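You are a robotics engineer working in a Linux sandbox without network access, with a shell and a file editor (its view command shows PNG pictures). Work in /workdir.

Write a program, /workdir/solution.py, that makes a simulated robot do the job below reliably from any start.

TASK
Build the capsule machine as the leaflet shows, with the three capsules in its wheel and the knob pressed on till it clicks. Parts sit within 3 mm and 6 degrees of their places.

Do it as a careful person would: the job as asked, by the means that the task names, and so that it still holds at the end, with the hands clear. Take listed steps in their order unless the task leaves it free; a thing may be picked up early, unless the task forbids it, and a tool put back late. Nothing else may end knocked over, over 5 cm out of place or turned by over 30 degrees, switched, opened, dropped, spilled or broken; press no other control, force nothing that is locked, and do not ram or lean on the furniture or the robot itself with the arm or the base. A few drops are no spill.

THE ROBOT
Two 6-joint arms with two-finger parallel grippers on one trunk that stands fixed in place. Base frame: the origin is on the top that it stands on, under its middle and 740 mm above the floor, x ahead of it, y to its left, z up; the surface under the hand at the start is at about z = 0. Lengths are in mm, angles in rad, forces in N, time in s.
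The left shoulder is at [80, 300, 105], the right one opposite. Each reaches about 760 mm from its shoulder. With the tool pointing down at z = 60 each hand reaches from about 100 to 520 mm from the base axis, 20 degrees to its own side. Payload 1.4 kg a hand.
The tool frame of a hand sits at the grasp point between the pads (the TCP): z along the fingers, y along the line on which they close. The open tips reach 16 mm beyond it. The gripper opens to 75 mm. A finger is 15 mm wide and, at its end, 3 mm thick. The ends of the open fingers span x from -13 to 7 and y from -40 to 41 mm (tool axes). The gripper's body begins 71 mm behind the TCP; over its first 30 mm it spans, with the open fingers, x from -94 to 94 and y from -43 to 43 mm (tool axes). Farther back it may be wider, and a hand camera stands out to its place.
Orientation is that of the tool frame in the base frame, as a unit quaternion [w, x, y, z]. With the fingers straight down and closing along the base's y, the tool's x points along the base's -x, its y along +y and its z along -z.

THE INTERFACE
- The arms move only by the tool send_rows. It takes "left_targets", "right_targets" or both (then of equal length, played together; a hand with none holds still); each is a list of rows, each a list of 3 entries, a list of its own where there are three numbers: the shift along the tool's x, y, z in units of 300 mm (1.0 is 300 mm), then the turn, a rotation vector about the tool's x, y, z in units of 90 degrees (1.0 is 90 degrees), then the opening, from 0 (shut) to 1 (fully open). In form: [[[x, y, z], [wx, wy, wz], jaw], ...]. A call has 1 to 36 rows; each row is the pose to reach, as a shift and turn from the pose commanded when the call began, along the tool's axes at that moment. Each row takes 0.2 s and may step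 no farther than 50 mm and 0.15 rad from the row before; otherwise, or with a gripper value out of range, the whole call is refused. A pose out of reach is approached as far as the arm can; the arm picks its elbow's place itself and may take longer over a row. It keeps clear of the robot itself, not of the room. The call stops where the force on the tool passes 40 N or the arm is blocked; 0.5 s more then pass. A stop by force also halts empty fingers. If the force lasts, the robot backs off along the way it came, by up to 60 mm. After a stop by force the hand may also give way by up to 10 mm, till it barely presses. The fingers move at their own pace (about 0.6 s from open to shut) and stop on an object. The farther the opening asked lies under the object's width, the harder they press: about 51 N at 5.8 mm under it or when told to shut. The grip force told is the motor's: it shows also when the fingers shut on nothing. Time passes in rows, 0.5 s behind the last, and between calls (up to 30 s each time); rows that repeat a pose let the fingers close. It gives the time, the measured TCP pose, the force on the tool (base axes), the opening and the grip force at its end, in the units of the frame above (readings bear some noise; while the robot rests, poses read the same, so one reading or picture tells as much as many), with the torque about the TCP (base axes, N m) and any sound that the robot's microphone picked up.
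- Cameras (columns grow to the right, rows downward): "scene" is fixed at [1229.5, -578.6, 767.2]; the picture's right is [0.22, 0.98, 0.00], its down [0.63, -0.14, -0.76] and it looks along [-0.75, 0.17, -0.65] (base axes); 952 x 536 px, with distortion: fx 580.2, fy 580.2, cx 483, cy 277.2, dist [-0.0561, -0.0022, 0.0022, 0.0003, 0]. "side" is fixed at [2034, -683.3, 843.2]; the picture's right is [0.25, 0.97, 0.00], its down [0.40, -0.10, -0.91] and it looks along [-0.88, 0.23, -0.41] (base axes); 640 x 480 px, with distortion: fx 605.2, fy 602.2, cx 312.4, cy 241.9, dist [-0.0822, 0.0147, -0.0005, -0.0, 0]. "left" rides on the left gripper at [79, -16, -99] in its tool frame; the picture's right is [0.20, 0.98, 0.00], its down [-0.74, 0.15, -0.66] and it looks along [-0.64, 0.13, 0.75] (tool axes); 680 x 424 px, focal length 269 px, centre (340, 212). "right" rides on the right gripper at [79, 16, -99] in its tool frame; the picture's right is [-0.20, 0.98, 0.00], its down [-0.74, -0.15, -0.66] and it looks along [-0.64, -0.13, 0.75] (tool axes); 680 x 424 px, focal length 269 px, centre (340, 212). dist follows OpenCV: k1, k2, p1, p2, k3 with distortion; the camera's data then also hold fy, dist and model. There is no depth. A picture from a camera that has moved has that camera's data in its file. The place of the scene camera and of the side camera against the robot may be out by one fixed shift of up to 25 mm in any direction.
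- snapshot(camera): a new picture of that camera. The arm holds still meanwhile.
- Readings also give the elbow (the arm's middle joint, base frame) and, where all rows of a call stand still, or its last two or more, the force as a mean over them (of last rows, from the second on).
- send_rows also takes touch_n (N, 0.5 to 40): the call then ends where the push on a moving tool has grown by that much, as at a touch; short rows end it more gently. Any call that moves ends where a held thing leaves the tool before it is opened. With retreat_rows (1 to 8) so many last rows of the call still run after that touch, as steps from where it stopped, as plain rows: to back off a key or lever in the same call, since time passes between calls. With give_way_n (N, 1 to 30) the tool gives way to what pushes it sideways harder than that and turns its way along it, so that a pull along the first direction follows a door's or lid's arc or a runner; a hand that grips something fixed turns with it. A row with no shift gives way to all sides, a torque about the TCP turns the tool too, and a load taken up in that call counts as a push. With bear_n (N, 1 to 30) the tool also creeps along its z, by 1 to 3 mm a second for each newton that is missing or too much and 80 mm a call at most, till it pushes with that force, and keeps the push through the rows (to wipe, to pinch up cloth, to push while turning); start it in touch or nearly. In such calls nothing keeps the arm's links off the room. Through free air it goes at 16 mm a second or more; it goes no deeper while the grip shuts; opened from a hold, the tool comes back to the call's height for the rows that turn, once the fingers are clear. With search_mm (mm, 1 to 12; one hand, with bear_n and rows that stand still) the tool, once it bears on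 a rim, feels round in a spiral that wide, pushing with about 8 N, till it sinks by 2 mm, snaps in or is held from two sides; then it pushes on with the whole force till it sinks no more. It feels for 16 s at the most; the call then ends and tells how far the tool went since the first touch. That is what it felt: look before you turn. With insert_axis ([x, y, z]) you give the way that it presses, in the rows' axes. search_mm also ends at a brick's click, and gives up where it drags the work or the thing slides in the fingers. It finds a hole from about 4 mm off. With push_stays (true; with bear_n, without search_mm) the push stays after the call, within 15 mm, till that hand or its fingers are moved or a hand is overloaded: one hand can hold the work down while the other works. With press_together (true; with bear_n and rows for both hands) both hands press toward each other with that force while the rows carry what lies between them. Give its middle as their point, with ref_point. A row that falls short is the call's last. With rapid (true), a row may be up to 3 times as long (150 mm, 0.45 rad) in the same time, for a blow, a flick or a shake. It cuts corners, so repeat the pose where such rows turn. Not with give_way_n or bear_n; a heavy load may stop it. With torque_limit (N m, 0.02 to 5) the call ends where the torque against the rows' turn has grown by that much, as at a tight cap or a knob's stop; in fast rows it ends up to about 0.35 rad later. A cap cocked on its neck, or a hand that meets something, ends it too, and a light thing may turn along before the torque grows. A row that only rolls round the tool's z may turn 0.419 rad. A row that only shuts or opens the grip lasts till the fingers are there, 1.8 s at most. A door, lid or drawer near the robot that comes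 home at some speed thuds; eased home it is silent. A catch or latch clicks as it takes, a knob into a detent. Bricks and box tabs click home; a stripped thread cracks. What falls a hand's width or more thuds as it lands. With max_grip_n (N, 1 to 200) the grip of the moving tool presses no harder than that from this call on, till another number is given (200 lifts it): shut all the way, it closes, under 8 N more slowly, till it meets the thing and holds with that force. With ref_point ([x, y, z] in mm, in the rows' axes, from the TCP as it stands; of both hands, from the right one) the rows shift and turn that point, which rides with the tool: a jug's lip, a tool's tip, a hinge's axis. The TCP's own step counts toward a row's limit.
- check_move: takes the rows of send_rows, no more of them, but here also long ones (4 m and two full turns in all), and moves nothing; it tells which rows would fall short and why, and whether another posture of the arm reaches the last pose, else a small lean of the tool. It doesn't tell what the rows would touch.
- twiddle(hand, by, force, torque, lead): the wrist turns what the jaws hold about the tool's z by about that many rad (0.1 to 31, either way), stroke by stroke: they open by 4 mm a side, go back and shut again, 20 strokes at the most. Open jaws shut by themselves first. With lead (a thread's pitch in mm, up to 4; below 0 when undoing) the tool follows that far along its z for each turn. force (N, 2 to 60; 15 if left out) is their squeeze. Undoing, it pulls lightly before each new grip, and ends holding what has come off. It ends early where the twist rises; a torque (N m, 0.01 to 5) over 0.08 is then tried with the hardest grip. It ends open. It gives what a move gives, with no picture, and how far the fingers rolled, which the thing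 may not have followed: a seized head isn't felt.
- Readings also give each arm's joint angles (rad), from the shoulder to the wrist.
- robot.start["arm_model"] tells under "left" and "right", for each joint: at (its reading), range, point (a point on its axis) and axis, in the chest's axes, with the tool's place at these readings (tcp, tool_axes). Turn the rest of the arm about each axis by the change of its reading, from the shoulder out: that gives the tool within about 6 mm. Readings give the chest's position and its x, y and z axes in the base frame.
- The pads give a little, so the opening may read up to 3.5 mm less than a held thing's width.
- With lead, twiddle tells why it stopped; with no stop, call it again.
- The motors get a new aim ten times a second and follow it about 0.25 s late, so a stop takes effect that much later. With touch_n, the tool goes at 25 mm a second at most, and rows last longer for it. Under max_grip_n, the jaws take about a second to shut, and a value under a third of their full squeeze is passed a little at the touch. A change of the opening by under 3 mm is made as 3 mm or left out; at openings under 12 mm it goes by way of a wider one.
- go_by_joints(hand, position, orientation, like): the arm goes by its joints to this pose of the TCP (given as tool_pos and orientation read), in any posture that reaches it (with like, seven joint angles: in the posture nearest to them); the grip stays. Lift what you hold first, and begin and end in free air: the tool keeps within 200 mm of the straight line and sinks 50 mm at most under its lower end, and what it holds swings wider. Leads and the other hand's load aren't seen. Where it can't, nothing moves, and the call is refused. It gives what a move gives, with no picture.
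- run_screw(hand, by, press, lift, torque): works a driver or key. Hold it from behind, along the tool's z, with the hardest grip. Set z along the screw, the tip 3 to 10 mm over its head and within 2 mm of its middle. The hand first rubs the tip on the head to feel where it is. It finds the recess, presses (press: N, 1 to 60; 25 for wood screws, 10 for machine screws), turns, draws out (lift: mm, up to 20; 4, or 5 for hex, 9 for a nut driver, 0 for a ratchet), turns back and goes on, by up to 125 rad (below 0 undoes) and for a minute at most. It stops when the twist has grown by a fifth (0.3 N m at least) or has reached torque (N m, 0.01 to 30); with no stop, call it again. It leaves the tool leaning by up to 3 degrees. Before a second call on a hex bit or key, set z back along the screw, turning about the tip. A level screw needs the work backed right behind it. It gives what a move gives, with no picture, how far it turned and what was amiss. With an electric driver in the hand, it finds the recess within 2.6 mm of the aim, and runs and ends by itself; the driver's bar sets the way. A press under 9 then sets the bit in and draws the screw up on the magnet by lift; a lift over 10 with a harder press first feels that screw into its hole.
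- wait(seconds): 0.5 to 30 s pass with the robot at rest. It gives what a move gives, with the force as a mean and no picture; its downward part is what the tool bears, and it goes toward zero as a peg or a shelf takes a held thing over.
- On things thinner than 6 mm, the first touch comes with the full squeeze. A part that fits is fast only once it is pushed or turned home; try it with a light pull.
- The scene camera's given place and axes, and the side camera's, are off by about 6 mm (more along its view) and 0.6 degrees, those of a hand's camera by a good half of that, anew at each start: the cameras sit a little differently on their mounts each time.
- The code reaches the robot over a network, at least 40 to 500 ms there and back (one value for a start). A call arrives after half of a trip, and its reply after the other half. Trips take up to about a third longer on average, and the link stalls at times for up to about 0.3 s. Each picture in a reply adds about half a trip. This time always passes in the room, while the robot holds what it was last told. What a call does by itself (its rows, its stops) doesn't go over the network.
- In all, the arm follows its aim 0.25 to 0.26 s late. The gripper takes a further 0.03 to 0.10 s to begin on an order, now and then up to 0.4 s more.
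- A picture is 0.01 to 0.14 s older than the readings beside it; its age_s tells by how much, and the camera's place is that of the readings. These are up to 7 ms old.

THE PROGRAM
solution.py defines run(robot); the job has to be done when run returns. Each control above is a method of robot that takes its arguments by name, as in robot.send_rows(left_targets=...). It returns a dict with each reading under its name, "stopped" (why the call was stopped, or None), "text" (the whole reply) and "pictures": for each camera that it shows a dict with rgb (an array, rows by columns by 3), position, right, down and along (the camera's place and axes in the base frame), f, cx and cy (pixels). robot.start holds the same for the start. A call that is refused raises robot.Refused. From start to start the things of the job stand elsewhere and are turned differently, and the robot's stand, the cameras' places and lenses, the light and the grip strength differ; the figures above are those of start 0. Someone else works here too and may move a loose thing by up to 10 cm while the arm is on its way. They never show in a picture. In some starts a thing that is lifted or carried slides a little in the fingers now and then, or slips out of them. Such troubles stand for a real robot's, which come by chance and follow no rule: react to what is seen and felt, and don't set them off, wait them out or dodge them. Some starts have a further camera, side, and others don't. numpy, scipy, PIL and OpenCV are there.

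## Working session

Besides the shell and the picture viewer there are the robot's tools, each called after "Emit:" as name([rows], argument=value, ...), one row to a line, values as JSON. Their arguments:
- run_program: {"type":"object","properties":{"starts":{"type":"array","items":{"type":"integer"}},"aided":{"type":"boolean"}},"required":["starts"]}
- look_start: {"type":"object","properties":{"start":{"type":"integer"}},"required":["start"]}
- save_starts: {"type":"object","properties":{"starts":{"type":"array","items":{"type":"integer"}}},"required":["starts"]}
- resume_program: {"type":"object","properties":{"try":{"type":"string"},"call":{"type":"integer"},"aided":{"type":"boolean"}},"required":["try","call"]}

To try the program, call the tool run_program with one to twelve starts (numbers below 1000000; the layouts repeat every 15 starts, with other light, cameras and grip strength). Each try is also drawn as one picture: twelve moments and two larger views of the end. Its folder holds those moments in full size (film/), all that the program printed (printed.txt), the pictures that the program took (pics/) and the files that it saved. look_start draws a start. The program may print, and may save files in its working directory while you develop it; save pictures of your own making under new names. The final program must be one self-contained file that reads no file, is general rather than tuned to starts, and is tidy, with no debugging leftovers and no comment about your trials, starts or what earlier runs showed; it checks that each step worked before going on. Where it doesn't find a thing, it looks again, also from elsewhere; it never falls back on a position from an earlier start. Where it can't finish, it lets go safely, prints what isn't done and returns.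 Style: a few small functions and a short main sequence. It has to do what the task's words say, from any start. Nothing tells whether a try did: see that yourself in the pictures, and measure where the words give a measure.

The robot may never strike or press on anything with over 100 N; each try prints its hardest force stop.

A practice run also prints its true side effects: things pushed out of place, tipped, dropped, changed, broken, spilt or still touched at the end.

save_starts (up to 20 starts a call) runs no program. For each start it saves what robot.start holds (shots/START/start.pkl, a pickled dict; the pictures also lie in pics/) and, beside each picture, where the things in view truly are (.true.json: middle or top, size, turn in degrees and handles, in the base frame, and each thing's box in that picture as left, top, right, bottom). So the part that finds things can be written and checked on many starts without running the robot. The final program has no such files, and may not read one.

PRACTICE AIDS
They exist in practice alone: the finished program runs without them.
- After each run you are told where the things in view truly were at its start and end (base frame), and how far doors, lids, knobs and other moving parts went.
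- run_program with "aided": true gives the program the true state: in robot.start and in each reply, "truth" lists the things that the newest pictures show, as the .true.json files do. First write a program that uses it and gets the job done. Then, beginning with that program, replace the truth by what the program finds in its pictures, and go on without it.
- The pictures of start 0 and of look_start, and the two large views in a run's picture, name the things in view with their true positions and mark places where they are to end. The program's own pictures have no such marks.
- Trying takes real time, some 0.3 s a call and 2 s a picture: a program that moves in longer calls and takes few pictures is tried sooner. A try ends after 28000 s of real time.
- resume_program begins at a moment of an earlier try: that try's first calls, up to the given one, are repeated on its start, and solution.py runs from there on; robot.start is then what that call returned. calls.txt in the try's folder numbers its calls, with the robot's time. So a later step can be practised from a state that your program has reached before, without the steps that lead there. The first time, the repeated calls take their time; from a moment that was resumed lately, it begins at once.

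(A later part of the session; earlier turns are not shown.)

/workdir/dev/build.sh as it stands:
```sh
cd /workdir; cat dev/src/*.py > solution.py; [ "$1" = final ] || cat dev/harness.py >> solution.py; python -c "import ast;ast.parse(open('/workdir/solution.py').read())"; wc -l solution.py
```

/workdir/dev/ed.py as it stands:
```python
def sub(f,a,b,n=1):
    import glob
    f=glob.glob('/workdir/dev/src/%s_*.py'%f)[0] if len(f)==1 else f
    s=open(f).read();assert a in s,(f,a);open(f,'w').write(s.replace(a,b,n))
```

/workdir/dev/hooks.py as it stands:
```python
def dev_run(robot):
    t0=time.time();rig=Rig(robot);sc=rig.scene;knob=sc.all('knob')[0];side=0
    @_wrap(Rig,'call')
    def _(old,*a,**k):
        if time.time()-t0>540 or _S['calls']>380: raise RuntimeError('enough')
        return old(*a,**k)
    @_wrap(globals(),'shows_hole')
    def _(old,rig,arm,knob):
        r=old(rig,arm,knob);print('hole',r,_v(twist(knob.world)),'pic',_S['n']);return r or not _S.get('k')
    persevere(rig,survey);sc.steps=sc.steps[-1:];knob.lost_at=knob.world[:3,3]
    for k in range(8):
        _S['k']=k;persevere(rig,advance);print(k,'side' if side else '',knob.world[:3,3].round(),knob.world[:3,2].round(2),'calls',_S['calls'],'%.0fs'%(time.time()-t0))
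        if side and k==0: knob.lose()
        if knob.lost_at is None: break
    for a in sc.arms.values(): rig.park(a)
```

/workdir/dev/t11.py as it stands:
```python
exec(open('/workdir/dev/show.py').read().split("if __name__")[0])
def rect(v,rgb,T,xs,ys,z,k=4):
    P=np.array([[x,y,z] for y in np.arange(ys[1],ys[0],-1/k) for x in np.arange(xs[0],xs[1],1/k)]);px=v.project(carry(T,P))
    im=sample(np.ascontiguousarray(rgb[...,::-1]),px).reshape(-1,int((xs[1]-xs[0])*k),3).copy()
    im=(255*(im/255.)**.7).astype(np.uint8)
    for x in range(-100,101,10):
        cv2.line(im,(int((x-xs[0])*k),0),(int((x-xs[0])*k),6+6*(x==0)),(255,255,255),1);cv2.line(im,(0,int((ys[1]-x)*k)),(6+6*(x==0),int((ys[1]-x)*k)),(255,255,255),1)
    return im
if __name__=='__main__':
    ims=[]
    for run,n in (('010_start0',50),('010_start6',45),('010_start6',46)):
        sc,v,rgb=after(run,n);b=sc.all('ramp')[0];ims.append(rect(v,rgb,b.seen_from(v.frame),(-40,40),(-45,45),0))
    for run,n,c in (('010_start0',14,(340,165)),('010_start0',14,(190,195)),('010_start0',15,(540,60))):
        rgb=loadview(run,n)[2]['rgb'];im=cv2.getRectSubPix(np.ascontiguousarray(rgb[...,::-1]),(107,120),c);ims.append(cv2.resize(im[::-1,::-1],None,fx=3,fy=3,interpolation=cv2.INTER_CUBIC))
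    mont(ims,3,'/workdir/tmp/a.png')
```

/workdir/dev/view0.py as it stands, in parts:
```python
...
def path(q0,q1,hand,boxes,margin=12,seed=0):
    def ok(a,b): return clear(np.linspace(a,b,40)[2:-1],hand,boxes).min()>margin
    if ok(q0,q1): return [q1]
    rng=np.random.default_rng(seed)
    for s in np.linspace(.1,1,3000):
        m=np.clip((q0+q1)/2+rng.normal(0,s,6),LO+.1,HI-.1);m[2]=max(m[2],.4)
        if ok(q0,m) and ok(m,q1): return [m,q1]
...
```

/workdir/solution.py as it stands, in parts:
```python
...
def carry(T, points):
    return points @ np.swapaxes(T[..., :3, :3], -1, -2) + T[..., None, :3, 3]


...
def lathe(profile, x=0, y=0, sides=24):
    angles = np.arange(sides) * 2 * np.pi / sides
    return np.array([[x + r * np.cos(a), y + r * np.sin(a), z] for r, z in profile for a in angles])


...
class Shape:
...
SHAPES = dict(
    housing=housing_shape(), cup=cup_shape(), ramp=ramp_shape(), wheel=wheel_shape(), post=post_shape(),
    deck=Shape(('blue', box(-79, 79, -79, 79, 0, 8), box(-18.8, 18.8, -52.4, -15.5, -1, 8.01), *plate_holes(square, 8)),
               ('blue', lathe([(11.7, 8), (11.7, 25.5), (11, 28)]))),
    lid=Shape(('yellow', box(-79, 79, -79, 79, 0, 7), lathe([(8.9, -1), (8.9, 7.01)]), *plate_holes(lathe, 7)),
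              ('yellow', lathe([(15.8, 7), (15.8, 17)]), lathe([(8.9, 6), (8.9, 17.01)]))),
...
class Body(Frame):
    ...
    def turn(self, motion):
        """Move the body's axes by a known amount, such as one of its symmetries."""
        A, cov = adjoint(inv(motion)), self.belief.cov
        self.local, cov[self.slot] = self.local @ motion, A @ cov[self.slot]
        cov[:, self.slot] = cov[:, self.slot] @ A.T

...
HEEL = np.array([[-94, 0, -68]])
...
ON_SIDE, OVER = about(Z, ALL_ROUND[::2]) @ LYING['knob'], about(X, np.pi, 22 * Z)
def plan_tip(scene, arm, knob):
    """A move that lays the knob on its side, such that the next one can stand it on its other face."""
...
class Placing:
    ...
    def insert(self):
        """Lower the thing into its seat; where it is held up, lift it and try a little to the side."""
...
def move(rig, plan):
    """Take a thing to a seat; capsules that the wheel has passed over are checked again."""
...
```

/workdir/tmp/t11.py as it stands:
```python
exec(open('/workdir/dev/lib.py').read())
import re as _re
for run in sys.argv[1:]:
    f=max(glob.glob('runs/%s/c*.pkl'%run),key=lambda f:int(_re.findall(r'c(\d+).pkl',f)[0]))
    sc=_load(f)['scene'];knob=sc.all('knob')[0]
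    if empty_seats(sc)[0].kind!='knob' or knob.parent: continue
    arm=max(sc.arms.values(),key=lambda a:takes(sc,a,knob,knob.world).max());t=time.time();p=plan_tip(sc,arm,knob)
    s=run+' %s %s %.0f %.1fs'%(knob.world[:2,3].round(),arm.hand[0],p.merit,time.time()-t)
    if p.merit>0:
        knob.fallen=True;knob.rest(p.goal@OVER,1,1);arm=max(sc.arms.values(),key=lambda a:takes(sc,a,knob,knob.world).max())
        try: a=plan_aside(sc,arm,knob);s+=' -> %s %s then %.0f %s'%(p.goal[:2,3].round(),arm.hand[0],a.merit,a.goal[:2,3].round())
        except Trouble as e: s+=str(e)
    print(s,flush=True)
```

```bash
cd /workdir && grep -n "knob" dev/src/b_*.py dev/src/h_design.py; sed -n 60,80p dev/src/d_arm.py; sed -n 75,125p dev/src/c_belief.py; grep -n "SHAPES" dev/src/*.py; sed -n '/^class Shape/,/^SHAPES/p' dev/src/b_*.py; sed -n '/^SHAPES/,/^$/p' dev/src/b_*.py; sed -n '/^ON_SIDE/,$p' dev/src/g_plan.py; diff -r dev/src dev/src_067 | head -120
```

```text
dev/src/b_shapes.py:158:    knob=Shape(('red', lathe([(19.3, 0), (19.3, 18.7), (16.6, 21.7)]))),
dev/src/h_design.py:21:            [seat('knob', 0, 0, POST_TOP + 20, 19)]]


LINK_BALLS = [
    balls((0, 0, -60), (10, 0, 0), 45, 2),
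    np.vstack([balls((0, 0, 50), (0, 0, 210), 36, 5), balls((0, -15, 264), (0, 15, 264), 42, 2)]),
    np.vstack([balls((-55, 0, 35), (-60, 0, 200), 34, 5), balls((-60, -12, 245), (-60, 12, 245), 38, 2)]),
    np.vstack([balls((-85, 0, 74), (-50, 0, 74), 35, 2), balls((-45, 0, 30), (-45, 0, 30), 36, 1)]),
    balls((0, 0, -5), (0, 0, 40), 37, 2)]
PALM_BALLS = np.vstack([np.c_[mesh(np.linspace(-82, 2, 5), (-32, -11, 11, 32), [-85]), np.full(20, 17)],
                        balls((-10, 0, -132), (60, 11, -108), 9, 6), balls((81, 15, -102), (81, 15, -102), 17, 1)])
FINGER_BALLS = np.vstack([balls((x0 - t, t, z), (x1 + t, t, z), t, n) for x0, x1, z, t, n in (
    (6.5, -6, 14, 1.6, 3), (7.5, -11, 6, 2, 3), (9, -17, -2, 2.5, 4), (10, -25, -12, 3, 4), (11, -32, -23, 4.5, 4),
    (12, -40, -35, 6.5, 4), (14, -52, -50, 9, 4), (15, -94, -70, 10, 6))])
HEEL = np.array([[-94, 0, -68]])
LINKS = sum(map(len, LINK_BALLS))
ENVELOPE = np.array([[-77, 47, -67, 26], [-77, -47, -67, 26], [-10, 39, -34, 33], [-10, -39, -34, 33], [84, 17, -110, 21]])
TRUNK = np.vstack([balls((0, 0, 0), (0, 0, 30), 57, 2), balls((-5, 0, 100), (-195, 0, 600), 22, 18)] + [
    part for y in (-300, 300) for part in (balls((48, y, 0), (48, y, 71), 74, 3), balls((60, y, 110), (60, y, 135), 40, 2))])


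def hand_balls(opening, side):
            J = adjoint(inv(self.local)) @ self.parent.jacobian_from(None)
        J[:, self.slot] += self.basis()
        return J - adjoint(other.seen_from(self)) @ other.jacobian_from(None) if other else J


class Body(Frame):
    def __init__(self, belief, kind, shape=None):
        super().__init__(belief)
        self.kind, self.shape = kind, shape or SHAPES[kind]
        self.found, self.fallen, self.lost_at, self.seat, self.fetches = False, False, None, None, 0
        self.tried = []
        self.free = np.array([1] * 3 + [kind != 'capsule'] * 2 + [kind not in ('capsule', 'knob')])

    @property
    def known(self):
        return self.found and getattr(self.parent, 'known', True)

    def turn(self, motion):
        """Move the body's axes by a known amount, such as one of its symmetries."""
        A, cov = adjoint(inv(motion)), self.belief.cov
        self.local, cov[self.slot] = self.local @ motion, A @ cov[self.slot]
        cov[:, self.slot] = cov[:, self.slot] @ A.T

    def jiggle(self, shift, turn):
        """Allow for small motions between the pads; a pane stays in their plane."""
        self.loosen(spread(shift, turn) * ([1, 0.25] * 3 if self.kind == 'pane' else self.free))

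    def leeway(self, T, shift, turn):
        """How far the body can be off when it rests near T; once it has fallen it may lie askew."""
        level = spread([shift, shift, 4 * self.fallen], [6 * self.fallen] * 2 + [turn]).reshape(2, 3)
        return self.free * np.sqrt(level ** 2 @ T[:3, :3] ** 2).ravel()

    def rest(self, T, shift, turn):
        """Take the body to rest on the table near T."""
        self.fallen &= bool(T[2, 2] < 0.997 or T[2, 3] > 4)
        if not self.fallen:
            T = about(Z, np.arctan2(T[1, 0], T[0, 0]), T[:3, 3] * [1, 1, 0])
        self.put(None, T, self.leeway(T, shift, turn))
        self.found = True

    def lose(self):
        self.found, self.fallen, self.lost_at = False, self.kind != 'rack', self.world[:3, 3] * [1, 1, 0]
dev/src/b_shapes.py:152:SHAPES = dict(
dev/src/c_belief.py:83:        self.kind, self.shape = kind, shape or SHAPES[kind]
dev/src/e_vision.py:72:            self.hands.append((SHAPES['palm'], arm.tool.seen_from(frame)))
dev/src/f_scene.py:80:                + [(SHAPES[seat.kind], seat.frame.world @ seat.place) for seat in self.foreseen])
dev/src/f_scene.py:161:        palm = [(SHAPES['palm'], arm.tool.seen_from(view.frame))]
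dev/src/g_plan.py:39:    feet = [(SHAPES['foot'], a.foot.local) for a in scene.arms.values()]
dev/src/g_plan.py:162:    gap = gaps(points, np.tile(hand[:, 3] + 6 * (hand[:, 2] < -60), len(tools)), [(SHAPES[kind], np.eye(4))])
class Shape:
    def __init__(self, *solids, obstacle=None):
        self.solids = [Solid(*solid) for solid in solids]
        self.blocks = [Solid(None, corners) for corners in obstacle] if obstacle else self.solids
        self.rims = [np.vstack(list(solid.edges())) for solid in self.solids]
        self.edges = np.vstack(self.rims)
        self.bounds = Solid(None, box(*np.ravel([[min(s.corners[:, k].min() for s in self.solids),
                                                  max(s.corners[:, k].max() for s in self.solids)]
                                                 for k in range(3)])))
        self.colour = self.solids[0].colour
        self.height = self.bounds.corners[:, 2].max()
        self.radius = norm(self.bounds.half)
        self.skin = np.vstack([block.filling() for block in self.blocks])


PEG, POCKET, WALL_TOP, PEG_TOP, FLOOR_TOP, TRAY_TOP = 68, 34, 72, 108, 10, 6
DECK_TOP = WALL_TOP + 8
POST_TOP = DECK_TOP + 84
SLOTS = (-75, -25, 25, 75)


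def housing_shape():
    walls = [box(s * 79, s * 63.6, -79, 79, 2, WALL_TOP) for s in (-1, 1)]
    walls += [box(s * 79, s * 26.2, -79, -71.3, 2, WALL_TOP) for s in (-1, 1)]
    walls += [box(-79, 79, 71, 79, 2, WALL_TOP), box(-79, 79, -79, 79, 2, FLOOR_TOP)]
    pegs = [square([(3.9, WALL_TOP), (3.9, 104.5), (2.4, PEG_TOP)], a * PEG, b * PEG) for a, b in CORNERS]
    tray = ('teal', box(-34, 34, -139, -79, 2, 11.8), box(-28, 28, -133.5, -82, TRAY_TOP, 11.81))
    return Shape(*[('teal', w) for w in walls], tray, *[(None, p) for p in pegs])


def plate_holes(outline, thickness):
    return [outline([(4.7, -1), (4.7, thickness + 0.01)], a * PEG, b * PEG) for a, b in CORNERS]


def post_shape():
    corner = np.array([[x, y, z] for gap, z in ((2.4, 0), (2.4, 81.3), (3.6, 84))
                       for x in (gap, 11) for y in (gap, 11)])
    pin = lathe([(3.5, 84), (3.5, 91.4), (1.9, 94)], sides=16)
    grooves = [('shade', carry(about(Z, a), box(-10.9, 10.9, -2.3, 2.3, 0, 81))) for a in QUARTERS[:2]]
    return Shape(('ivory', square([(6.3, 0), (6.3, 84)])), *[('ivory', carry(about(Z, a), corner)) for a in QUARTERS],
                 ('ivory', pin), *grooves, obstacle=[square([(11, 0), (11, 84)]), pin])


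def wheel_shape():
    rim = (lathe([(55.3, 0), (55.3, 21)], sides=40), lathe([(52, -1), (52, 21.01)], sides=40))
    spokes = [carry(about(Z, a + np.pi / 4), box(-53, 53, -1.7, 1.7, 0, 21)) for a in QUARTERS[:2]]
    hub, shaft = lathe([(16, 0), (16, 25)]), lathe([(7.9, 25), (7.9, 115), (5.7, 118)])
    return Shape(('purple', *rim), *[('purple', s) for s in (*spokes, hub, shaft)],
                 obstacle=[rim[0], hub, shaft])


def ramp_shape():
    sides = [prism(s * 22, s * 19.2, [(-34, 0), (-34, 25.4), (34, 39.5), (34, 0)]) for s in (-1, 1)]
    floor = [prism(-22, 22, [(y, 0), (y, z), (-13, 15.5), (-13, 0)]) for y, z in ((-34, 7.4), (34, 23.3))]
    return Shape(*[('orange', s) for s in sides + floor])


def cup_shape():
    walls = [box(s * 27, s * 24.2, -24, 24, 0, 28) for s in (-1, 1)]
    walls += [box(-27, 27, -24, -21.2, 0, 28), box(-27, 27, 21.2, 24, 0, 9), box(-27, 27, -24, 24, 0, 2.5)]
    return Shape(*[('yellow', w) for w in walls])


def finger_shape(side):
    levels = [(6.5, -5.2, 14.5, 3.1), (9.8, -24.4, -12.4, 4.9), (14.1, -52.1, -58.2, 19.7), (14, -94, -68, 19.7)]
    return Shape(*[('dark', np.array([[x, side * y, z] for x0, x1, z, t in levels[i:i + 2]
                                      for x in (x0, x1) for y in (0, t)])) for i in range(3)])


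def leaflet_shape():
    face = prism(-210, 210, [(0, 0), (150, 261), (151, 260.5), (1, 0)])
    steps = [box(-214, 214, 152 * k, 300 - 135 * k, 0, 264 * k + 22) for k in np.arange(12) / 12]
    return Shape(('snow', face), obstacle=steps)


SHAPES = dict(
SHAPES = dict(
    housing=housing_shape(), cup=cup_shape(), ramp=ramp_shape(), wheel=wheel_shape(), post=post_shape(),
    deck=Shape(('blue', box(-79, 79, -79, 79, 0, 8), box(-18.8, 18.8, -52.4, -15.5, -1, 8.01), *plate_holes(square, 8)),
               ('blue', lathe([(11.7, 8), (11.7, 25.5), (11, 28)]))),
    lid=Shape(('yellow', box(-79, 79, -79, 79, 0, 7), lathe([(8.9, -1), (8.9, 7.01)]), *plate_holes(lathe, 7)),
              ('yellow', lathe([(15.8, 7), (15.8, 17)]), lathe([(8.9, 6), (8.9, 17.01)]))),
    knob=Shape(('red', lathe([(19.3, 0), (19.3, 18.7), (16.6, 21.7)]))),
    capsule=Shape(('white', lathe([(16 * np.sin(a), 15 - 16 * np.cos(a)) for a in np.linspace(0.35, 3, 12)]))),
    pane=Shape(('glass', box(-61, 61, -1.5, 1.5, 0, 83))),
    rack=Shape(('board', box(-75, 75, -92, 92, 0, 22.5), *[box(-63, 63, y - 2.6, y + 2.6, 10, 22.51) for y in SLOTS])),
    leaflet=leaflet_shape(),
    mast=Shape((None, lathe([(50, 0), (50, 40)])), (None, lathe([(45, 40), (28, 70), (24, 100)])),
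               *[(None, lathe([(26, z), (26, z + 50)], 24 - 0.38 * z)) for z in range(100, 650, 50)]),
    foot=Shape((None, box(-37, 37, -102, 102, -105, -83)), (None, lathe([(45, -105), (45, -15)]))),
    palm=Shape(('dark', box(-94, 14, -58, 58, -100, -67))))
FINGERS = [finger_shape(1), finger_shape(-1)]
ON_SIDE, OVER = about(Z, ALL_ROUND[::2]) @ LYING['knob'], about(X, np.pi, 22 * Z)


def plan_tip(scene, arm, knob):
    """A move that lays the knob on its side, such that the next one can stand it on its other face."""
    tools, take = holds(scene, arm, knob)
    best = Plan(-np.inf, arm, knob, None, None, None)
    for spot in itertools.takewhile(lambda _: best.merit < 28, free_spots(scene, knob)):
        onward = puts(scene, arm, knob, spot, tools)[0]
        for place in spot.place @ ON_SIDE:
            second = (takes(scene, arm, knob, place @ OVER) + onward).max()
            if second > best.merit:
                side = spot._replace(place=place)
                first = best_plan(arm, knob, side, tools, take, puts(scene, arm, knob, side, tools))
                best = max(best, first._replace(merit=min(first.merit, second)), key=lambda plan: plan.merit)
    return best
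diff -r dev/src/d_arm.py dev/src_067/d_arm.py
73d72
< HEEL = np.array([[-94, 0, -68]])
diff -r dev/src/f_scene.py dev/src_067/f_scene.py
11,12c11
< LYING = dict(post=about(X, np.pi / 2, 11 * Z) @ up(-42), pane=about(X, np.pi / 2, 24 * Z) @ up(-41.5),
<              knob=about(X, np.pi / 2, 19.3 * Z) @ up(-11))
---
> LYING = dict(post=about(X, np.pi / 2, 11 * Z) @ up(-42), pane=about(X, np.pi / 2, 24 * Z) @ up(-41.5))
18c17
<     if T[2, 2] < 0.5 and kind != 'knob':
---
>     if T[2, 2] < 0.5:
diff -r dev/src/g_plan.py dev/src_067/g_plan.py
181d180
<     able &= (body.kind != 'knob') | (carry(flat[first], HEEL)[:, 0, 2] > 0)
400,417d398
< 
< 
< ON_SIDE, OVER = about(Z, ALL_ROUND[::2]) @ LYING['knob'], about(X, np.pi, 22 * Z)
< 
< 
< def plan_tip(scene, arm, knob):
<     """A move that lays the knob on its side, such that the next one can stand it on its other face."""
<     tools, take = holds(scene, arm, knob)
<     best = Plan(-np.inf, arm, knob, None, None, None)
<     for spot in itertools.takewhile(lambda _: best.merit < 28, free_spots(scene, knob)):
<         onward = puts(scene, arm, knob, spot, tools)[0]
<         for place in spot.place @ ON_SIDE:
<             second = (takes(scene, arm, knob, place @ OVER) + onward).max()
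<             if second > best.merit:
<                 side = spot._replace(place=place)
<                 first = best_plan(arm, knob, side, tools, take, puts(scene, arm, knob, side, tools))
<                 best = max(best, first._replace(merit=min(first.merit, second)), key=lambda plan: plan.merit)
<     return best
diff -r dev/src/j_steps.py dev/src_067/j_steps.py
368,396d367
< 
< 
< def shows_hole(rig, arm, knob):
<     """See from near by how the knob lies; tell whether its dark hole is on top."""
<     scene = rig.scene
<     rig.park(scene.other(arm))
<     view = rig.look(rig.aim(arm, knob.world[:3, 3], 190, 45), [knob])
<     match = scene.best_match(view, knob, [knob.world, *knob.world @ ON_SIDE], spread([8, 8, 5], 8))
<     knob.lose()
<     if not match:
<         raise Trouble('the knob is not where it was')
<     scene.accept(knob, match, 10, 10)
<     rings = carry(match.pose, lathe([(r, knob.shape.height) for r in (5, 13)]))
<     hole, face = np.quantile(sample(view.tone, view.project(rings))[:, 2].reshape(2, -1), 0.25, axis=1)
<     return knob.world[2, 2] > 0.5 and hole < 0.7 * face
< 
< 
< def set_right(rig, knob):
<     """Make one move toward standing a dropped knob on its hole again, by way of its side."""
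<     scene = rig.scene
<     arm = max(scene.arms.values(), key=lambda a: (a.held is knob, holds(scene, a, knob)[1].max()))
<     overturned = not arm.held and knob.world[2, 2] > 0.5 and shows_hole(rig, arm, knob)
<     if overturned and (plan := plan_tip(scene, arm, knob)).merit > 0:
<         move(rig, plan)
<         knob.turn(OVER)
<     elif overturned or arm.held or knob.world[2, 2] < 0.5:
<         move(rig, plan_aside(scene, arm, knob, *[knob, scene.housing] * bool(overturned)))
<     else:
<         knob.lost_at = None
diff -r dev/src/k_run.py dev/src_067/k_run.py
58,59d57
<     elif kind == 'knob' and loose[0].lost_at is not None and loose[0].parent is not scene.housing:
<         set_right(rig, loose[0])
```

```bash
cd /workdir && python - <<'E'
import sys
sys.path.insert(0,'dev')
from ed import sub
sub('b',"""(16.6, 21.7)]))),
""","""(16.6, 21.7)]))),
    overturned_knob=Shape(('red', lathe([(16.6, 0), (19.3, 3), (19.3, 21.7)]))),
""")
sub('d',"HEEL = np.array([[-94, 0, -68]])","HAND_CORNERS = np.array([[-94, 0, -68], [96, 0, -104]])")
sub('g',"(carry(flat[first], HEEL)[:, 0, 2] > 0)","(carry(flat[first], HAND_CORNERS)[..., 2].min(1) > 0)")
sub('j',"""    if overturned and (plan := plan_tip(scene, arm, knob)).merit > 0:
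        move(rig, plan)
        knob.turn(OVER)
""","""    knob.shape = SHAPES['overturned_knob' if overturned else 'knob']
    if overturned and (plan := plan_tip(scene, arm, knob)).merit > 0:
        move(rig, plan)
        knob.turn(OVER)
        knob.shape = SHAPES['knob']
""")
E
bash dev/build.sh final; python -m pyflakes solution.py 2>&1 | head; python -c "import solution; print('ok')"; wc solution.py; grep -n "open(\|pickle\|truth\|imwrite\|hooks" solution.py | head; timeout 50 python tmp/t11.py 040_start219 040_start221 2>&1 | tail -8
```

```text
2278 solution.py
python3.13: No module named pyflakes
ok
  2278  14487 115308 solution.py
040_start219 [223. 101.] r 45 0.7s -> [211.  67.] l then 46 [221.  61.]
040_start221 [387. -25.] r 45 1.3s -> [211.  67.] l then 46 [221.  61.]
```

```bash
cd /workdir && cp solution.py dev/solution_070.py && cp -r dev/src dev/src_070 && tail -45 solution.py
```

```text
    elif kind == 'knob' and loose[0].lost_at is not None and loose[0].parent is not scene.housing:
        set_right(rig, loose[0])
    elif not (kind == 'wheel' and fetch(rig)):
        move(rig, plan_next(scene, loose, seats))


def persevere(rig, task, *arguments):
    """Do a task, and begin it again after each mishap."""
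    for _ in range(5):
        try:
            return task(rig, *arguments)
        except Trouble as trouble:
            print('Trying again:', trouble)
        with contextlib.suppress(Trouble):
            recover(rig)
    return task(rig, *arguments)


def build(rig):
    for _ in range(60):
        if empty_seats(rig.scene):
            persevere(rig, advance)


def let_go(rig, arm):
    """Set down whatever a hand still holds, and withdraw it."""
    if arm.held:
        move(rig, plan_aside(rig.scene, arm, arm.held))
    rig.park(arm)


def run(robot):
    rig = Rig(robot)
    try:
        persevere(rig, survey)
        build(rig)
    except Trouble as trouble:
        print('Stopped:', trouble)
    for arm in rig.scene.arms.values():
        try:
            persevere(rig, let_go, arm)
        except Trouble as trouble:
            print(f'The {arm.hand} hand is not clear:', trouble)
    missing = [body.kind for body in rig.scene.bodies if body.kind in PINCHES and not body.seat]
    print('Not in place: ' + ', '.join(missing) if missing else 'The capsule machine is built.')
```

Emit:
run_program(starts=[282,283,284,286,287,289,290,291,292,293,326])

```text
start 282: the program ran to its end; ended at 2098 s after 1303 calls; force stops 0; side effects: none; picture: runs/070_start282/film.png
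truly, at the start (base frame, mm): machine housing middle [323.0, -308.0, 54.0], turned 129.0 degrees; capsule ramp middle [220.0, 100.0, 20.0], turned -164.0 degrees; catch cup middle [398.0, -154.0, 14.0], turned 37.0 degrees; deck plate middle [417.0, -496.0, 14.0], turned 130.0 degrees; dosing wheel middle [546.0, -610.0, 59.0], turned 43.0 degrees; prize capsule middle [656.0, -478.0, 15.0], turned -143.0 degrees; prize capsule middle [713.0, -536.0, 15.0], turned -133.0 degrees; prize capsule middle [684.0, -616.0, 15.0], turned -137.0 degrees; grooved post middle [293.0, -37.0, 47.0], turned 150.0 degrees; window pane middle [260.0, -95.0, 52.0], turned 135.0 degrees; grooved post middle [152.0, -33.0, 47.0], turned 151.0 degrees; window pane middle [225.0, -130.0, 52.0], turned 135.0 degrees; grooved post middle [55.0, -127.0, 47.0], turned 106.0 degrees; window pane middle [189.0, -165.0, 52.0], turned 135.0 degrees; grooved post middle [2.0, -102.0, 47.0], turned 104.0 degrees; window pane middle [153.0, -200.0, 52.0], turned 135.0 degrees
truly, at the end (base frame, mm): machine housing middle [322.0, -315.0, 54.0], turned 126.0 degrees; capsule ramp middle [333.0, -306.0, 30.0], turned 126.0 degrees; catch cup middle [385.0, -270.0, 20.0], turned 125.0 degrees; deck plate middle [297.0, -332.0, 86.0], turned 126.0 degrees; dosing wheel middle [297.0, -331.0, 139.0], turned 126.0 degrees; prize capsule middle [270.0, -351.0, 95.0], turned -101.0 degrees; prize capsule middle [285.0, -297.0, 95.0], turned -178.0 degrees; prize capsule middle [318.0, -358.0, 95.0], turned 165.0 degrees; grooved post middle [314.0, -237.0, 127.0], turned 126.0 degrees; window pane middle [259.0, -277.0, 122.0], turned 36.0 degrees; grooved post middle [203.0, -317.0, 127.0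], turned 36.0 degrees; window pane middle [338.0, -387.0, 122.0], turned 36.0 degrees; grooved post middle [282.0, -427.0, 127.0], turned 36.0 degrees; window pane middle [353.0, -293.0, 122.0], turned 126.0 degrees; grooved post middle [393.0, -348.0, 127.0], turned -55.0 degrees; window pane middle [406.0, -341.0, 61.0], turned -52.0 degrees
Trying again: the deck is not where it was
Trying again: the right hand has lost its load
Trying again: the left arm is held up
Trying again: the pane does not sit in its place
Trying again: the right arm is held up
Trying again: the fallen pane cannot be taken up
Trying again: the fallen pane cannot be taken up
Trying again: the fallen pane cannot be taken up
Trying again: the fallen pane cannot be taken up
Trying again: the fallen pane cannot be taken up
Stopped: the fallen pane cannot be taken up
Not in place: lid, knob, pane

start 283: the program ran to its end; ended at 1716 s after 1141 calls; force stops 0; side effects: none; picture: runs/070_start283/film.png
truly, at the start (base frame, mm): machine housing middle [419.0, -234.0, 54.0], turned 125.0 degrees; capsule ramp middle [202.0, -410.0, 20.0], turned -134.0 degrees; catch cup middle [315.0, 8.0, 14.0], turned 139.0 degrees; deck plate middle [485.0, -446.0, 14.0], turned 133.0 degrees; dosing wheel middle [564.0, -587.0, 59.0], turned 47.0 degrees; prize capsule middle [779.0, -565.0, 15.0], turned 96.0 degrees; prize capsule middle [673.0, -470.0, 15.0], turned 158.0 degrees; prize capsule middle [811.0, -473.0, 15.0], turned 124.0 degrees; grooved post middle [166.0, -4.0, 47.0], turned 126.0 degrees; window pane middle [257.0, -81.0, 52.0], turned 137.0 degrees; grooved post middle [230.0, 60.0, 47.0], turned 104.0 degrees; window pane middle [223.0, -118.0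, 52.0], turned 137.0 degrees; grooved post middle [59.0, -81.0, 47.0], turned 143.0 degrees; window pane middle [188.0, -154.0, 52.0], turned 137.0 degrees; grooved post middle [87.0, 21.0, 47.0], turned 165.0 degrees; window pane middle [154.0, -190.0, 52.0], turned 137.0 degrees
truly, at the end (base frame, mm): machine housing middle [419.0, -234.0, 54.0], turned 125.0 degrees; capsule ramp middle [430.0, -225.0, 30.0], turned 125.0 degrees; catch cup middle [482.0, -190.0, 20.0], turned 125.0 degrees; deck plate middle [395.0, -250.0, 86.0], turned 125.0 degrees; dosing wheel middle [395.0, -250.0, 139.0], turned 126.0 degrees; prize capsule middle [373.0, -281.0, 95.0], turned -149.0 degrees; prize capsule middle [373.0, -223.0, 95.0], turned 141.0 degrees; prize capsule middle [412.0, -277.0, 95.0], turned -132.0 degrees; grooved post middle [378.0, -346.0, 127.0], turned 35.0 degrees; window pane middle [356.0, -195.0, 122.0], turned -145.0 degrees; grooved post middle [300.0, -234.0, 127.0], turned 126.0 degrees; window pane middle [434.0, -306.0, 122.0], turned -145.0 degrees; grooved post middle [489.0, -267.0, 127.0], turned 125.0 degrees; window pane middle [450.0, -212.0, 122.0], turned 125.0 degrees; grooved post middle [411.0, -156.0, 127.0], turned -144.0 degrees; window pane middle [339.0, -291.0, 122.0], turned 125.0 degrees
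Trying again: the right arm is held up
The capsule machine is built.

start 284: the program ran to its end; ended at 1642 s after 1132 calls; force stops 0; side effects: none; picture: runs/070_start284/film.png
truly, at the start (base frame, mm): machine housing middle [375.0, -269.0, 54.0], turned 146.0 degrees; capsule ramp middle [446.0, -74.0, 20.0], turned 106.0 degrees; catch cup middle [317.0, 84.0, 14.0], turned 144.0 degrees; deck plate middle [489.0, -456.0, 14.0], turned 136.0 degrees; dosing wheel middle [644.0, -656.0, 59.0], turned 168.0 degrees; prize capsule middle [522.0, -604.0, 15.0], turned 159.0 degrees; prize capsule middle [594.0, -536.0, 15.0], turned -166.0 degrees; prize capsule middle [729.0, -578.0, 15.0], turned -93.0 degrees; grooved post middle [203.0, 12.0, 47.0], turned 140.0 degrees; window pane middle [290.0, -81.0, 52.0], turned 127.0 degrees; grooved post middle [162.0, -7.0, 47.0], turned 142.0 degrees; window pane middle [250.0, -111.0, 52.0], turned 127.0 degrees; grooved post middle [60.0, -170.0, 47.0], turned 130.0 degrees; window pane middle [210.0, -141.0, 52.0], turned 127.0 degrees; grooved post middle [65.0, -103.0, 47.0], turned 157.0 degrees; window pane middle [170.0, -171.0, 52.0], turned 127.0 degrees
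truly, at the end (base frame, mm): machine housing middle [375.0, -269.0, 54.0], turned 146.0 degrees; capsule ramp middle [383.0, -257.0, 30.0], turned 146.0 degrees; catch cup middle [418.0, -205.0, 20.0], turned 147.0 degrees; deck plate middle [359.0, -293.0, 86.0], turned 146.0 degrees; dosing wheel middle [359.0, -294.0, 139.0], turned -124.0 degrees; prize capsule middle [335.0, -316.0, 95.0], turned -154.0 degrees; prize capsule middle [330.0, -275.0, 95.0], turned 163.0 degrees; prize capsule middle [388.0, -311.0, 95.0], turned -106.0 degrees; grooved post middle [340.0, -199.0, 127.0], turned 146.0 degrees; window pane middle [322.0, -351.0, 122.0], turned 146.0 degrees; grooved post middle [453.0, -275.0, 127.0], turned 56.0 degrees; window pane middle [397.0, -237.0, 122.0], turned 146.0 degrees; grooved post middle [378.0, -388.0, 127.0], turned 56.0 degrees; window pane middle [302.0, -255.0, 122.0], turned 56.0 degrees; grooved post middle [264.0, -313.0, 127.0], turned 58.0 degrees; window pane middle [415.0, -331.0, 122.0], turned 57.0 degrees
Trying again: the cup is not where it was
The capsule machine is built.

start 286: the program ran to its end; ended at 2071 s after 1221 calls; force stops 0; side effects: none; picture: runs/070_start286/film.png
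truly, at the start (base frame, mm): machine housing middle [354.0, -309.0, 54.0], turned -48.0 degrees; capsule ramp middle [519.0, -171.0, 20.0], turned 91.0 degrees; catch cup middle [354.0, -2.0, 14.0], turned -57.0 degrees; deck plate middle [491.0, -435.0, 14.0], turned 137.0 degrees; dosing wheel middle [617.0, -591.0, 59.0], turned 167.0 degrees; prize capsule middle [705.0, -500.0, 15.0], turned -63.0 degrees; prize capsule middle [775.0, -555.0, 15.0], turned -97.0 degrees; prize capsule middle [759.0, -465.0, 15.0], turned 114.0 degrees; grooved post middle [239.0, 66.0, 47.0], turned 145.0 degrees; window pane middle [259.0, -117.0, 52.0], turned 144.0 degrees; grooved post middle [134.0, 56.0, 47.0], turned 135.0 degrees; window pane middle [229.0, -157.0, 52.0], turned 144.0 degrees; grooved post middle [66.0, -135.0, 47.0], turned 117.0 degrees; window pane middle [199.0, -197.0, 52.0], turned 144.0 degrees; grooved post middle [-7.0, -126.0, 47.0], turned 132.0 degrees; window pane middle [169.0, -238.0, 52.0], turned 144.0 degrees
truly, at the end (base frame, mm): machine housing middle [354.0, -309.0, 54.0], turned -48.0 degrees; capsule ramp middle [344.0, -319.0, 30.0], turned -49.0 degrees; catch cup middle [297.0, -360.0, 20.0], turned -48.0 degrees; deck plate middle [377.0, -290.0, 86.0], turned -48.0 degrees; dosing wheel middle [377.0, -290.0, 139.0], turned -139.0 degrees; prize capsule middle [358.0, -264.0, 95.0], turned -93.0 degrees; prize capsule middle [399.0, -313.0, 95.0], turned -120.0 degrees; prize capsule middle [401.0, -268.0, 95.0], turned 174.0 degrees; grooved post middle [281.0, -284.0, 127.0], turned 132.0 degrees; window pane middle [422.0, -341.0, 122.0], turned -139.0 degrees; grooved post middle [371.0, -385.0, 127.0],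 turned -48.0 degrees; window pane middle [428.0, -245.0, 122.0], turned 132.0 degrees; grooved post middle [382.0, -193.0, 127.0], turned 132.0 degrees; window pane middle [332.0, -238.0, 122.0], turned -139.0 degrees; grooved post middle [473.0, -295.0, 127.0], turned 134.0 degrees; window pane middle [326.0, -335.0, 122.0], turned 132.0 degrees
The capsule machine is built.

start 287: the program ran to its end; ended at 2153 s after 1346 calls; force stops 0; side effects: none; picture: runs/070_start287/film.png
truly, at the start (base frame, mm): machine housing middle [386.0, -255.0, 54.0], turned 133.0 degrees; capsule ramp middle [307.0, -19.0, 20.0], turned 142.0 degrees; catch cup middle [273.0, 64.0, 14.0], turned -92.0 degrees; deck plate middle [492.0, -480.0, 14.0], turned 49.0 degrees; dosing wheel middle [685.0, -668.0, 59.0], turned 43.0 degrees; prize capsule middle [700.0, -503.0, 15.0], turned 178.0 degrees; prize capsule middle [764.0, -571.0, 15.0], turned -140.0 degrees; prize capsule middle [764.0, -398.0, 15.0], turned -149.0 degrees; grooved post middle [203.0, 6.0, 47.0], turned 119.0 degrees; window pane middle [279.0, -95.0, 52.0], turned 135.0 degrees; grooved post middle [74.0, -118.0, 47.0], turned 147.0 degrees; window pane middle [244.0, -131.0, 52.0], turned 135.0 degrees; grooved post middle [151.0, -27.0, 47.0], turned 127.0 degrees; window pane middle [209.0, -166.0, 52.0], turned 135.0 degrees; grooved post middle [33.0, -181.0, 47.0], turned 124.0 degrees; window pane middle [173.0, -202.0, 52.0], turned 135.0 degrees
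truly, at the end (base frame, mm): machine housing middle [386.0, -255.0, 54.0], turned 133.0 degrees; capsule ramp middle [397.0, -245.0, 30.0], turned 132.0 degrees; catch cup middle [444.0, -203.0, 20.0], turned 133.0 degrees; deck plate middle [364.0, -275.0, 86.0], turned 133.0 degrees; dosing wheel middle [364.0, -276.0, 139.0], turned 42.0 degrees; prize capsule middle [335.0, -292.0, 95.0], turned 132.0 degrees; prize capsule middle [380.0, -303.0, 95.0], turned -146.0 degrees; prize capsule middle [341.0, -246.0, 95.0], turned 155.0 degrees; grooved post middle [369.0, -179.0, 127.0], turned 133.0 degrees; window pane middle [414.0, -230.0, 122.0], turned 133.0 degrees; grooved post middle [460.0, -279.0, 127.0], turned 133.0 degrees; window pane middle [410.0, -325.0, 122.0], turned -138.0 degrees; grooved post middle [268.0, -271.0, 127.0], turned 132.0 degrees; window pane middle [319.0, -225.0, 122.0], turned -138.0 degrees; window pane middle [314.0, -322.0, 122.0], turned 132.0 degrees; machine roof middle [366.0, -276.0, 173.0], turned 43.0 degrees
Trying again: the deck has moved
Trying again: the knob is not where it was
The capsule machine is built.

start 289: the program ran to its end; ended at 1730 s after 1134 calls; force stops 0; side effects: none; picture: runs/070_start289/film.png
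truly, at the start (base frame, mm): machine housing middle [405.0, -261.0, 54.0], turned 136.0 degrees; capsule ramp middle [377.0, -68.0, 20.0], turned -118.0 degrees; catch cup middle [522.0, -142.0, 14.0], turned -155.0 degrees; deck plate middle [488.0, -458.0, 14.0], turned -138.0 degrees; dosing wheel middle [593.0, -649.0, 59.0], turned -160.0 degrees; prize capsule middle [569.0, -191.0, 15.0], turned -135.0 degrees; prize capsule middle [664.0, -486.0, 15.0], turned -143.0 degrees; prize capsule middle [725.0, -429.0, 15.0], turned -152.0 degrees; grooved post middle [278.0, -46.0, 47.0], turned 95.0 degrees; window pane middle [264.0, -127.0, 52.0], turned 143.0 degrees; grooved post middle [96.0, 19.0, 47.0], turned 166.0 degrees; window pane middle [234.0, -166.0, 52.0], turned 143.0 degrees; grooved post middle [157.0, 0.0, 47.0], turned 152.0 degrees; window pane middle [204.0, -206.0, 52.0], turned 143.0 degrees; grooved post middle [110.0, -68.0, 47.0], turned 153.0 degrees; window pane middle [173.0, -246.0, 52.0], turned 143.0 degrees
truly, at the end (base frame, mm): machine housing middle [405.0, -261.0, 54.0], turned 136.0 degrees; capsule ramp middle [415.0, -251.0, 30.0], turned 136.0 degrees; catch cup middle [459.0, -207.0, 20.0], turned 136.0 degrees; deck plate middle [384.0, -283.0, 86.0], turned 136.0 degrees; dosing wheel middle [384.0, -283.0, 139.0], turned -45.0 degrees; prize capsule middle [358.0, -260.0, 95.0], turned -167.0 degrees; prize capsule middle [355.0, -302.0, 95.0], turned -130.0 degrees; prize capsule middle [408.0, -306.0, 95.0], turned -127.0 degrees; grooved post middle [386.0, -379.0, 127.0], turned 49.0 degrees; window pane middle [433.0, -330.0, 122.0], turned -135.0 degrees; grooved post middle [481.0, -282.0, 127.0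], turned -44.0 degrees; window pane middle [432.0, -234.0, 122.0], turned 136.0 degrees; grooved post middle [288.0, -284.0, 127.0], turned 46.0 degrees; window pane middle [336.0, -235.0, 122.0], turned -135.0 degrees; grooved post middle [383.0, -187.0, 127.0], turned 136.0 degrees; window pane middle [337.0, -332.0, 122.0], turned 136.0 degrees
Trying again: the knob is not where it was
The capsule machine is built.

start 290: the program ran to its end; ended at 1618 s after 1137 calls; force stops 0; side effects: none; picture: runs/070_start290/film.png
truly, at the start (base frame, mm): machine housing middle [410.0, -244.0, 54.0], turned 129.0 degrees; capsule ramp middle [188.0, 103.0, 20.0], turned -45.0 degrees; catch cup middle [318.0, 1.0, 14.0], turned 124.0 degrees; deck plate middle [517.0, -451.0, 14.0], turned 147.0 degrees; dosing wheel middle [701.0, -627.0, 59.0], turned 106.0 degrees; prize capsule middle [690.0, -461.0, 15.0], turned 32.0 degrees; prize capsule middle [754.0, -491.0, 15.0], turned -168.0 degrees; prize capsule middle [549.0, -613.0, 15.0], turned -13.0 degrees; grooved post middle [149.0, -33.0, 47.0], turned 96.0 degrees; window pane middle [237.0, -106.0, 52.0], turned 137.0 degrees; grooved post middle [124.0, 11.0, 47.0], turned 167.0 degrees; window pane middle [203.0, -142.0, 52.0], turned 137.0 degrees; grooved post middle [51.0, -117.0, 47.0], turned 119.0 degrees; window pane middle [169.0, -179.0, 52.0], turned 137.0 degrees; grooved post middle [79.0, -81.0, 47.0], turned 136.0 degrees; window pane middle [134.0, -215.0, 52.0], turned 137.0 degrees
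truly, at the end (base frame, mm): machine housing middle [410.0, -244.0, 54.0], turned 129.0 degrees; capsule ramp middle [421.0, -236.0, 30.0], turned 129.0 degrees; catch cup middle [469.0, -196.0, 20.0], turned 129.0 degrees; deck plate middle [387.0, -264.0, 86.0], turned 129.0 degrees; dosing wheel middle [387.0, -265.0, 139.0], turned 130.0 degrees; prize capsule middle [359.0, -283.0, 95.0], turned 61.0 degrees; prize capsule middle [365.0, -236.0, 95.0], turned -66.0 degrees; prize capsule middle [412.0, -292.0, 95.0], turned -17.0 degrees; grooved post middle [377.0, -359.0, 127.0], turned -51.0 degrees; window pane middle [429.0, -316.0, 122.0], turned -141.0 degrees; grooved post middle [397.0, -168.0, 127.0], turned 128.0 degrees; window pane middle [343.0, -211.0, 122.0], turned -141.0 degrees; grooved post middle [291.0, -254.0, 127.0], turned 129.0 degrees; window pane middle [334.0, -306.0, 122.0], turned 129.0 degrees; grooved post middle [482.0, -273.0, 127.0], turned 129.0 degrees; window pane middle [440.0, -221.0, 122.0], turned -51.0 degrees
Trying again: the deck has moved
The capsule machine is built.

start 291: the program ran to its end; ended at 1919 s after 1060 calls; force stops 0; side effects: none; picture: runs/070_start291/film.png
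truly, at the start (base frame, mm): machine housing middle [408.0, -230.0, 54.0], turned 140.0 degrees; capsule ramp middle [340.0, -41.0, 20.0], turned 151.0 degrees; catch cup middle [207.0, 82.0, 14.0], turned -138.0 degrees; deck plate middle [502.0, -441.0, 14.0], turned 133.0 degrees; dosing wheel middle [648.0, -659.0, 59.0], turned -91.0 degrees; prize capsule middle [729.0, -432.0, 15.0], turned 101.0 degrees; prize capsule middle [463.0, -568.0, 15.0], turned -141.0 degrees; prize capsule middle [549.0, -587.0, 15.0], turned -113.0 degrees; grooved post middle [261.0, -22.0, 47.0], turned 143.0 degrees; window pane middle [253.0, -92.0, 52.0], turned 140.0 degrees; grooved post middle [90.0, 13.0, 47.0], turned 133.0 degrees; window pane middle [221.0, -130.0, 52.0], turned 140.0 degrees; grooved post middle [35.0, -149.0, 47.0], turned 141.0 degrees; window pane middle [188.0, -169.0, 52.0], turned 140.0 degrees; grooved post middle [135.0, 46.0, 47.0], turned 120.0 degrees; window pane middle [156.0, -207.0, 52.0], turned 140.0 degrees
truly, at the end (base frame, mm): machine housing middle [408.0, -230.0, 54.0], turned 140.0 degrees; capsule ramp middle [417.0, -219.0, 30.0], turned 140.0 degrees; catch cup middle [458.0, -172.0, 20.0], turned 140.0 degrees; deck plate middle [389.0, -253.0, 86.0], turned 140.0 degrees; dosing wheel middle [390.0, -253.0, 139.0], turned -40.0 degrees; prize capsule middle [359.0, -233.0, 95.0], turned 62.0 degrees; prize capsule middle [413.0, -274.0, 95.0], turned -141.0 degrees; prize capsule middle [368.0, -279.0, 95.0], turned -49.0 degrees; grooved post middle [381.0, -157.0, 127.0], turned 140.0 degrees; window pane middle [440.0, -297.0, 122.0], turned -130.0 degrees; grooved post middle [396.0, -349.0, 127.0], turned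 -40.0 degrees; window pane middle [434.0, -201.0, 122.0], turned 140.0 degrees; grooved post middle [293.0, -261.0, 127.0], turned 137.0 degrees; window pane middle [345.0, -306.0, 122.0], turned 140.0 degrees; grooved post middle [485.0, -246.0, 127.0], turned -41.0 degrees; window pane middle [337.0, -210.0, 122.0], turned -130.0 degrees
The capsule machine is built.

start 292: the program ran to its end; ended at 1821 s after 1303 calls; force stops 0; side effects: none; picture: runs/070_start292/film.png
truly, at the start (base frame, mm): machine housing middle [383.0, -247.0, 54.0], turned 141.0 degrees; capsule ramp middle [446.0, -63.0, 20.0], turned -118.0 degrees; catch cup middle [524.0, -126.0, 14.0], turned -110.0 degrees; deck plate middle [472.0, -432.0, 14.0], turned 134.0 degrees; dosing wheel middle [623.0, -526.0, 59.0], turned -54.0 degrees; prize capsule middle [688.0, -625.0, 15.0], turned -54.0 degrees; prize capsule middle [717.0, -428.0, 15.0], turned 116.0 degrees; prize capsule middle [772.0, -519.0, 15.0], turned 11.0 degrees; grooved post middle [233.0, 51.0, 47.0], turned 147.0 degrees; window pane middle [249.0, -101.0, 52.0], turned 139.0 degrees; grooved post middle [167.0, -3.0, 47.0], turned 108.0 degrees; window pane middle [216.0, -139.0, 52.0], turned 139.0 degrees; grooved post middle [74.0, -128.0, 47.0], turned 139.0 degrees; window pane middle [184.0, -176.0, 52.0], turned 139.0 degrees; grooved post middle [18.0, -174.0, 47.0], turned 176.0 degrees; window pane middle [151.0, -214.0, 52.0], turned 139.0 degrees
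truly, at the end (base frame, mm): machine housing middle [383.0, -247.0, 54.0], turned 141.0 degrees; capsule ramp middle [391.0, -236.0, 30.0], turned 141.0 degrees; catch cup middle [432.0, -188.0, 20.0], turned 141.0 degrees; deck plate middle [364.0, -270.0, 86.0], turned 141.0 degrees; dosing wheel middle [364.0, -270.0, 139.0], turned -38.0 degrees; prize capsule middle [342.0, -296.0, 95.0], turned 121.0 degrees; prize capsule middle [331.0, -255.0, 96.0], turned 114.0 degrees; prize capsule middle [390.0, -292.0, 95.0], turned 0.0 degrees; grooved post middle [268.0, -280.0, 127.0], turned 51.0 degrees; window pane middle [417.0, -313.0, 122.0], turned -130.0 degrees; grooved post middle [354.0, -175.0, 127.0], turned 49.0 degrees; window pane middle [406.0, -218.0, 122.0], turned 141.0 degrees; grooved post middle [459.0, -261.0, 127.0], turned 51.0 degrees; window pane middle [311.0, -227.0, 122.0], turned -129.0 degrees; grooved post middle [373.0, -366.0, 127.0], turned 51.0 degrees; window pane middle [321.0, -323.0, 122.0], turned -40.0 degrees
Trying again: the knob is not where it was
The capsule machine is built.

start 293: the program ran to its end; ended at 1553 s after 1072 calls; force stops 0; side effects: none; picture: runs/070_start293/film.png
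truly, at the start (base frame, mm): machine housing middle [304.0, -184.0, 54.0], turned 130.0 degrees; capsule ramp middle [424.0, -63.0, 20.0], turned 73.0 degrees; catch cup middle [367.0, 3.0, 14.0], turned -55.0 degrees; deck plate middle [418.0, -381.0, 14.0], turned -29.0 degrees; dosing wheel middle [553.0, -608.0, 59.0], turned 102.0 degrees; prize capsule middle [660.0, -389.0, 15.0], turned -113.0 degrees; prize capsule middle [480.0, -514.0, 15.0], turned -63.0 degrees; prize capsule middle [713.0, -475.0, 15.0], turned -101.0 degrees; grooved post middle [119.0, 96.0, 47.0], turned 163.0 degrees; window pane middle [207.0, -22.0, 52.0], turned 136.0 degrees; grooved post middle [204.0, 111.0, 47.0], turned 146.0 degrees; window pane middle [173.0, -58.0, 52.0], turned 136.0 degrees; grooved post middle [12.0, -147.0, 47.0], turned 172.0 degrees; window pane middle [138.0, -94.0, 52.0], turned 136.0 degrees; grooved post middle [-46.0, -71.0, 47.0], turned 141.0 degrees; window pane middle [103.0, -130.0, 52.0], turned 136.0 degrees
truly, at the end (base frame, mm): machine housing middle [304.0, -184.0, 54.0], turned 130.0 degrees; capsule ramp middle [315.0, -175.0, 30.0], turned 129.0 degrees; catch cup middle [363.0, -135.0, 20.0], turned 130.0 degrees; deck plate middle [281.0, -203.0, 86.0], turned 130.0 degrees; dosing wheel middle [281.0, -203.0, 139.0], turned 130.0 degrees; prize capsule middle [258.0, -177.0, 95.0], turned -130.0 degrees; prize capsule middle [254.0, -225.0, 95.0], turned 0.0 degrees; prize capsule middle [309.0, -228.0, 96.0], turned -75.0 degrees; grooved post middle [377.0, -212.0, 127.0], turned 130.0 degrees; window pane middle [333.0, -160.0, 122.0], turned 130.0 degrees; grooved post middle [185.0, -194.0, 127.0], turned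 131.0 degrees; window pane middle [230.0, -247.0, 122.0], turned -51.0 degrees; grooved post middle [290.0, -107.0, 127.0], turned 128.0 degrees; window pane middle [238.0, -150.0, 122.0], turned 40.0 degrees; grooved post middle [272.0, -299.0, 127.0], turned 130.0 degrees; window pane middle [325.0, -256.0, 122.0], turned 40.0 degrees
The capsule machine is built.

start 326: the program ran to its end; ended at 1646 s after 1136 calls; force stops 0; side effects: none; picture: runs/070_start326/film.png
truly, at the start (base frame, mm): machine housing middle [439.0, -226.0, 54.0], turned -44.0 degrees; capsule ramp middle [279.0, -384.0, 20.0], turned 3.0 degrees; catch cup middle [265.0, 90.0, 14.0], turned -14.0 degrees; deck plate middle [506.0, -433.0, 14.0], turned 141.0 degrees; dosing wheel middle [729.0, -448.0, 59.0], turned 39.0 degrees; prize capsule middle [816.0, -386.0, 15.0], turned 8.0 degrees; prize capsule middle [617.0, -561.0, 15.0], turned 172.0 degrees; prize capsule middle [529.0, -591.0, 15.0], turned -89.0 degrees; grooved post middle [147.0, -46.0, 47.0], turned 125.0 degrees; window pane middle [294.0, -70.0, 52.0], turned 144.0 degrees; grooved post middle [194.0, 109.0, 47.0], turned 140.0 degrees; window pane middle [265.0, -111.0, 52.0], turned 144.0 degrees; grooved post middle [33.0, -183.0, 47.0], turned 120.0 degrees; window pane middle [235.0, -151.0, 52.0], turned 144.0 degrees; grooved post middle [137.0, 13.0, 47.0], turned 172.0 degrees; window pane middle [206.0, -192.0, 52.0], turned 144.0 degrees
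truly, at the end (base frame, mm): machine housing middle [439.0, -226.0, 54.0], turned -44.0 degrees; capsule ramp middle [429.0, -237.0, 30.0], turned -44.0 degrees; catch cup middle [385.0, -282.0, 20.0], turned -44.0 degrees; deck plate middle [459.0, -204.0, 86.0], turned -44.0 degrees; dosing wheel middle [460.0, -204.0, 139.0], turned 46.0 degrees; prize capsule middle [477.0, -229.0, 96.0], turned -42.0 degrees; prize capsule middle [483.0, -176.0, 95.0], turned -119.0 degrees; prize capsule middle [435.0, -180.0, 95.0], turned -92.0 degrees; grooved post middle [556.0, -202.0, 127.0], turned 136.0 degrees; window pane middle [411.0, -157.0, 122.0], turned -134.0 degrees; grooved post middle [363.0, -207.0, 127.0], turned 139.0 degrees; window pane middle [509.0, -251.0, 122.0], turned -134.0 degrees; grooved post middle [462.0, -301.0, 127.0], turned -131.0 degrees; window pane middle [507.0, -155.0, 122.0], turned 136.0 degrees; grooved post middle [457.0, -108.0, 127.0], turned 136.0 degrees; window pane middle [412.0, -254.0, 122.0], turned 136.0 degrees
The capsule machine is built.
```

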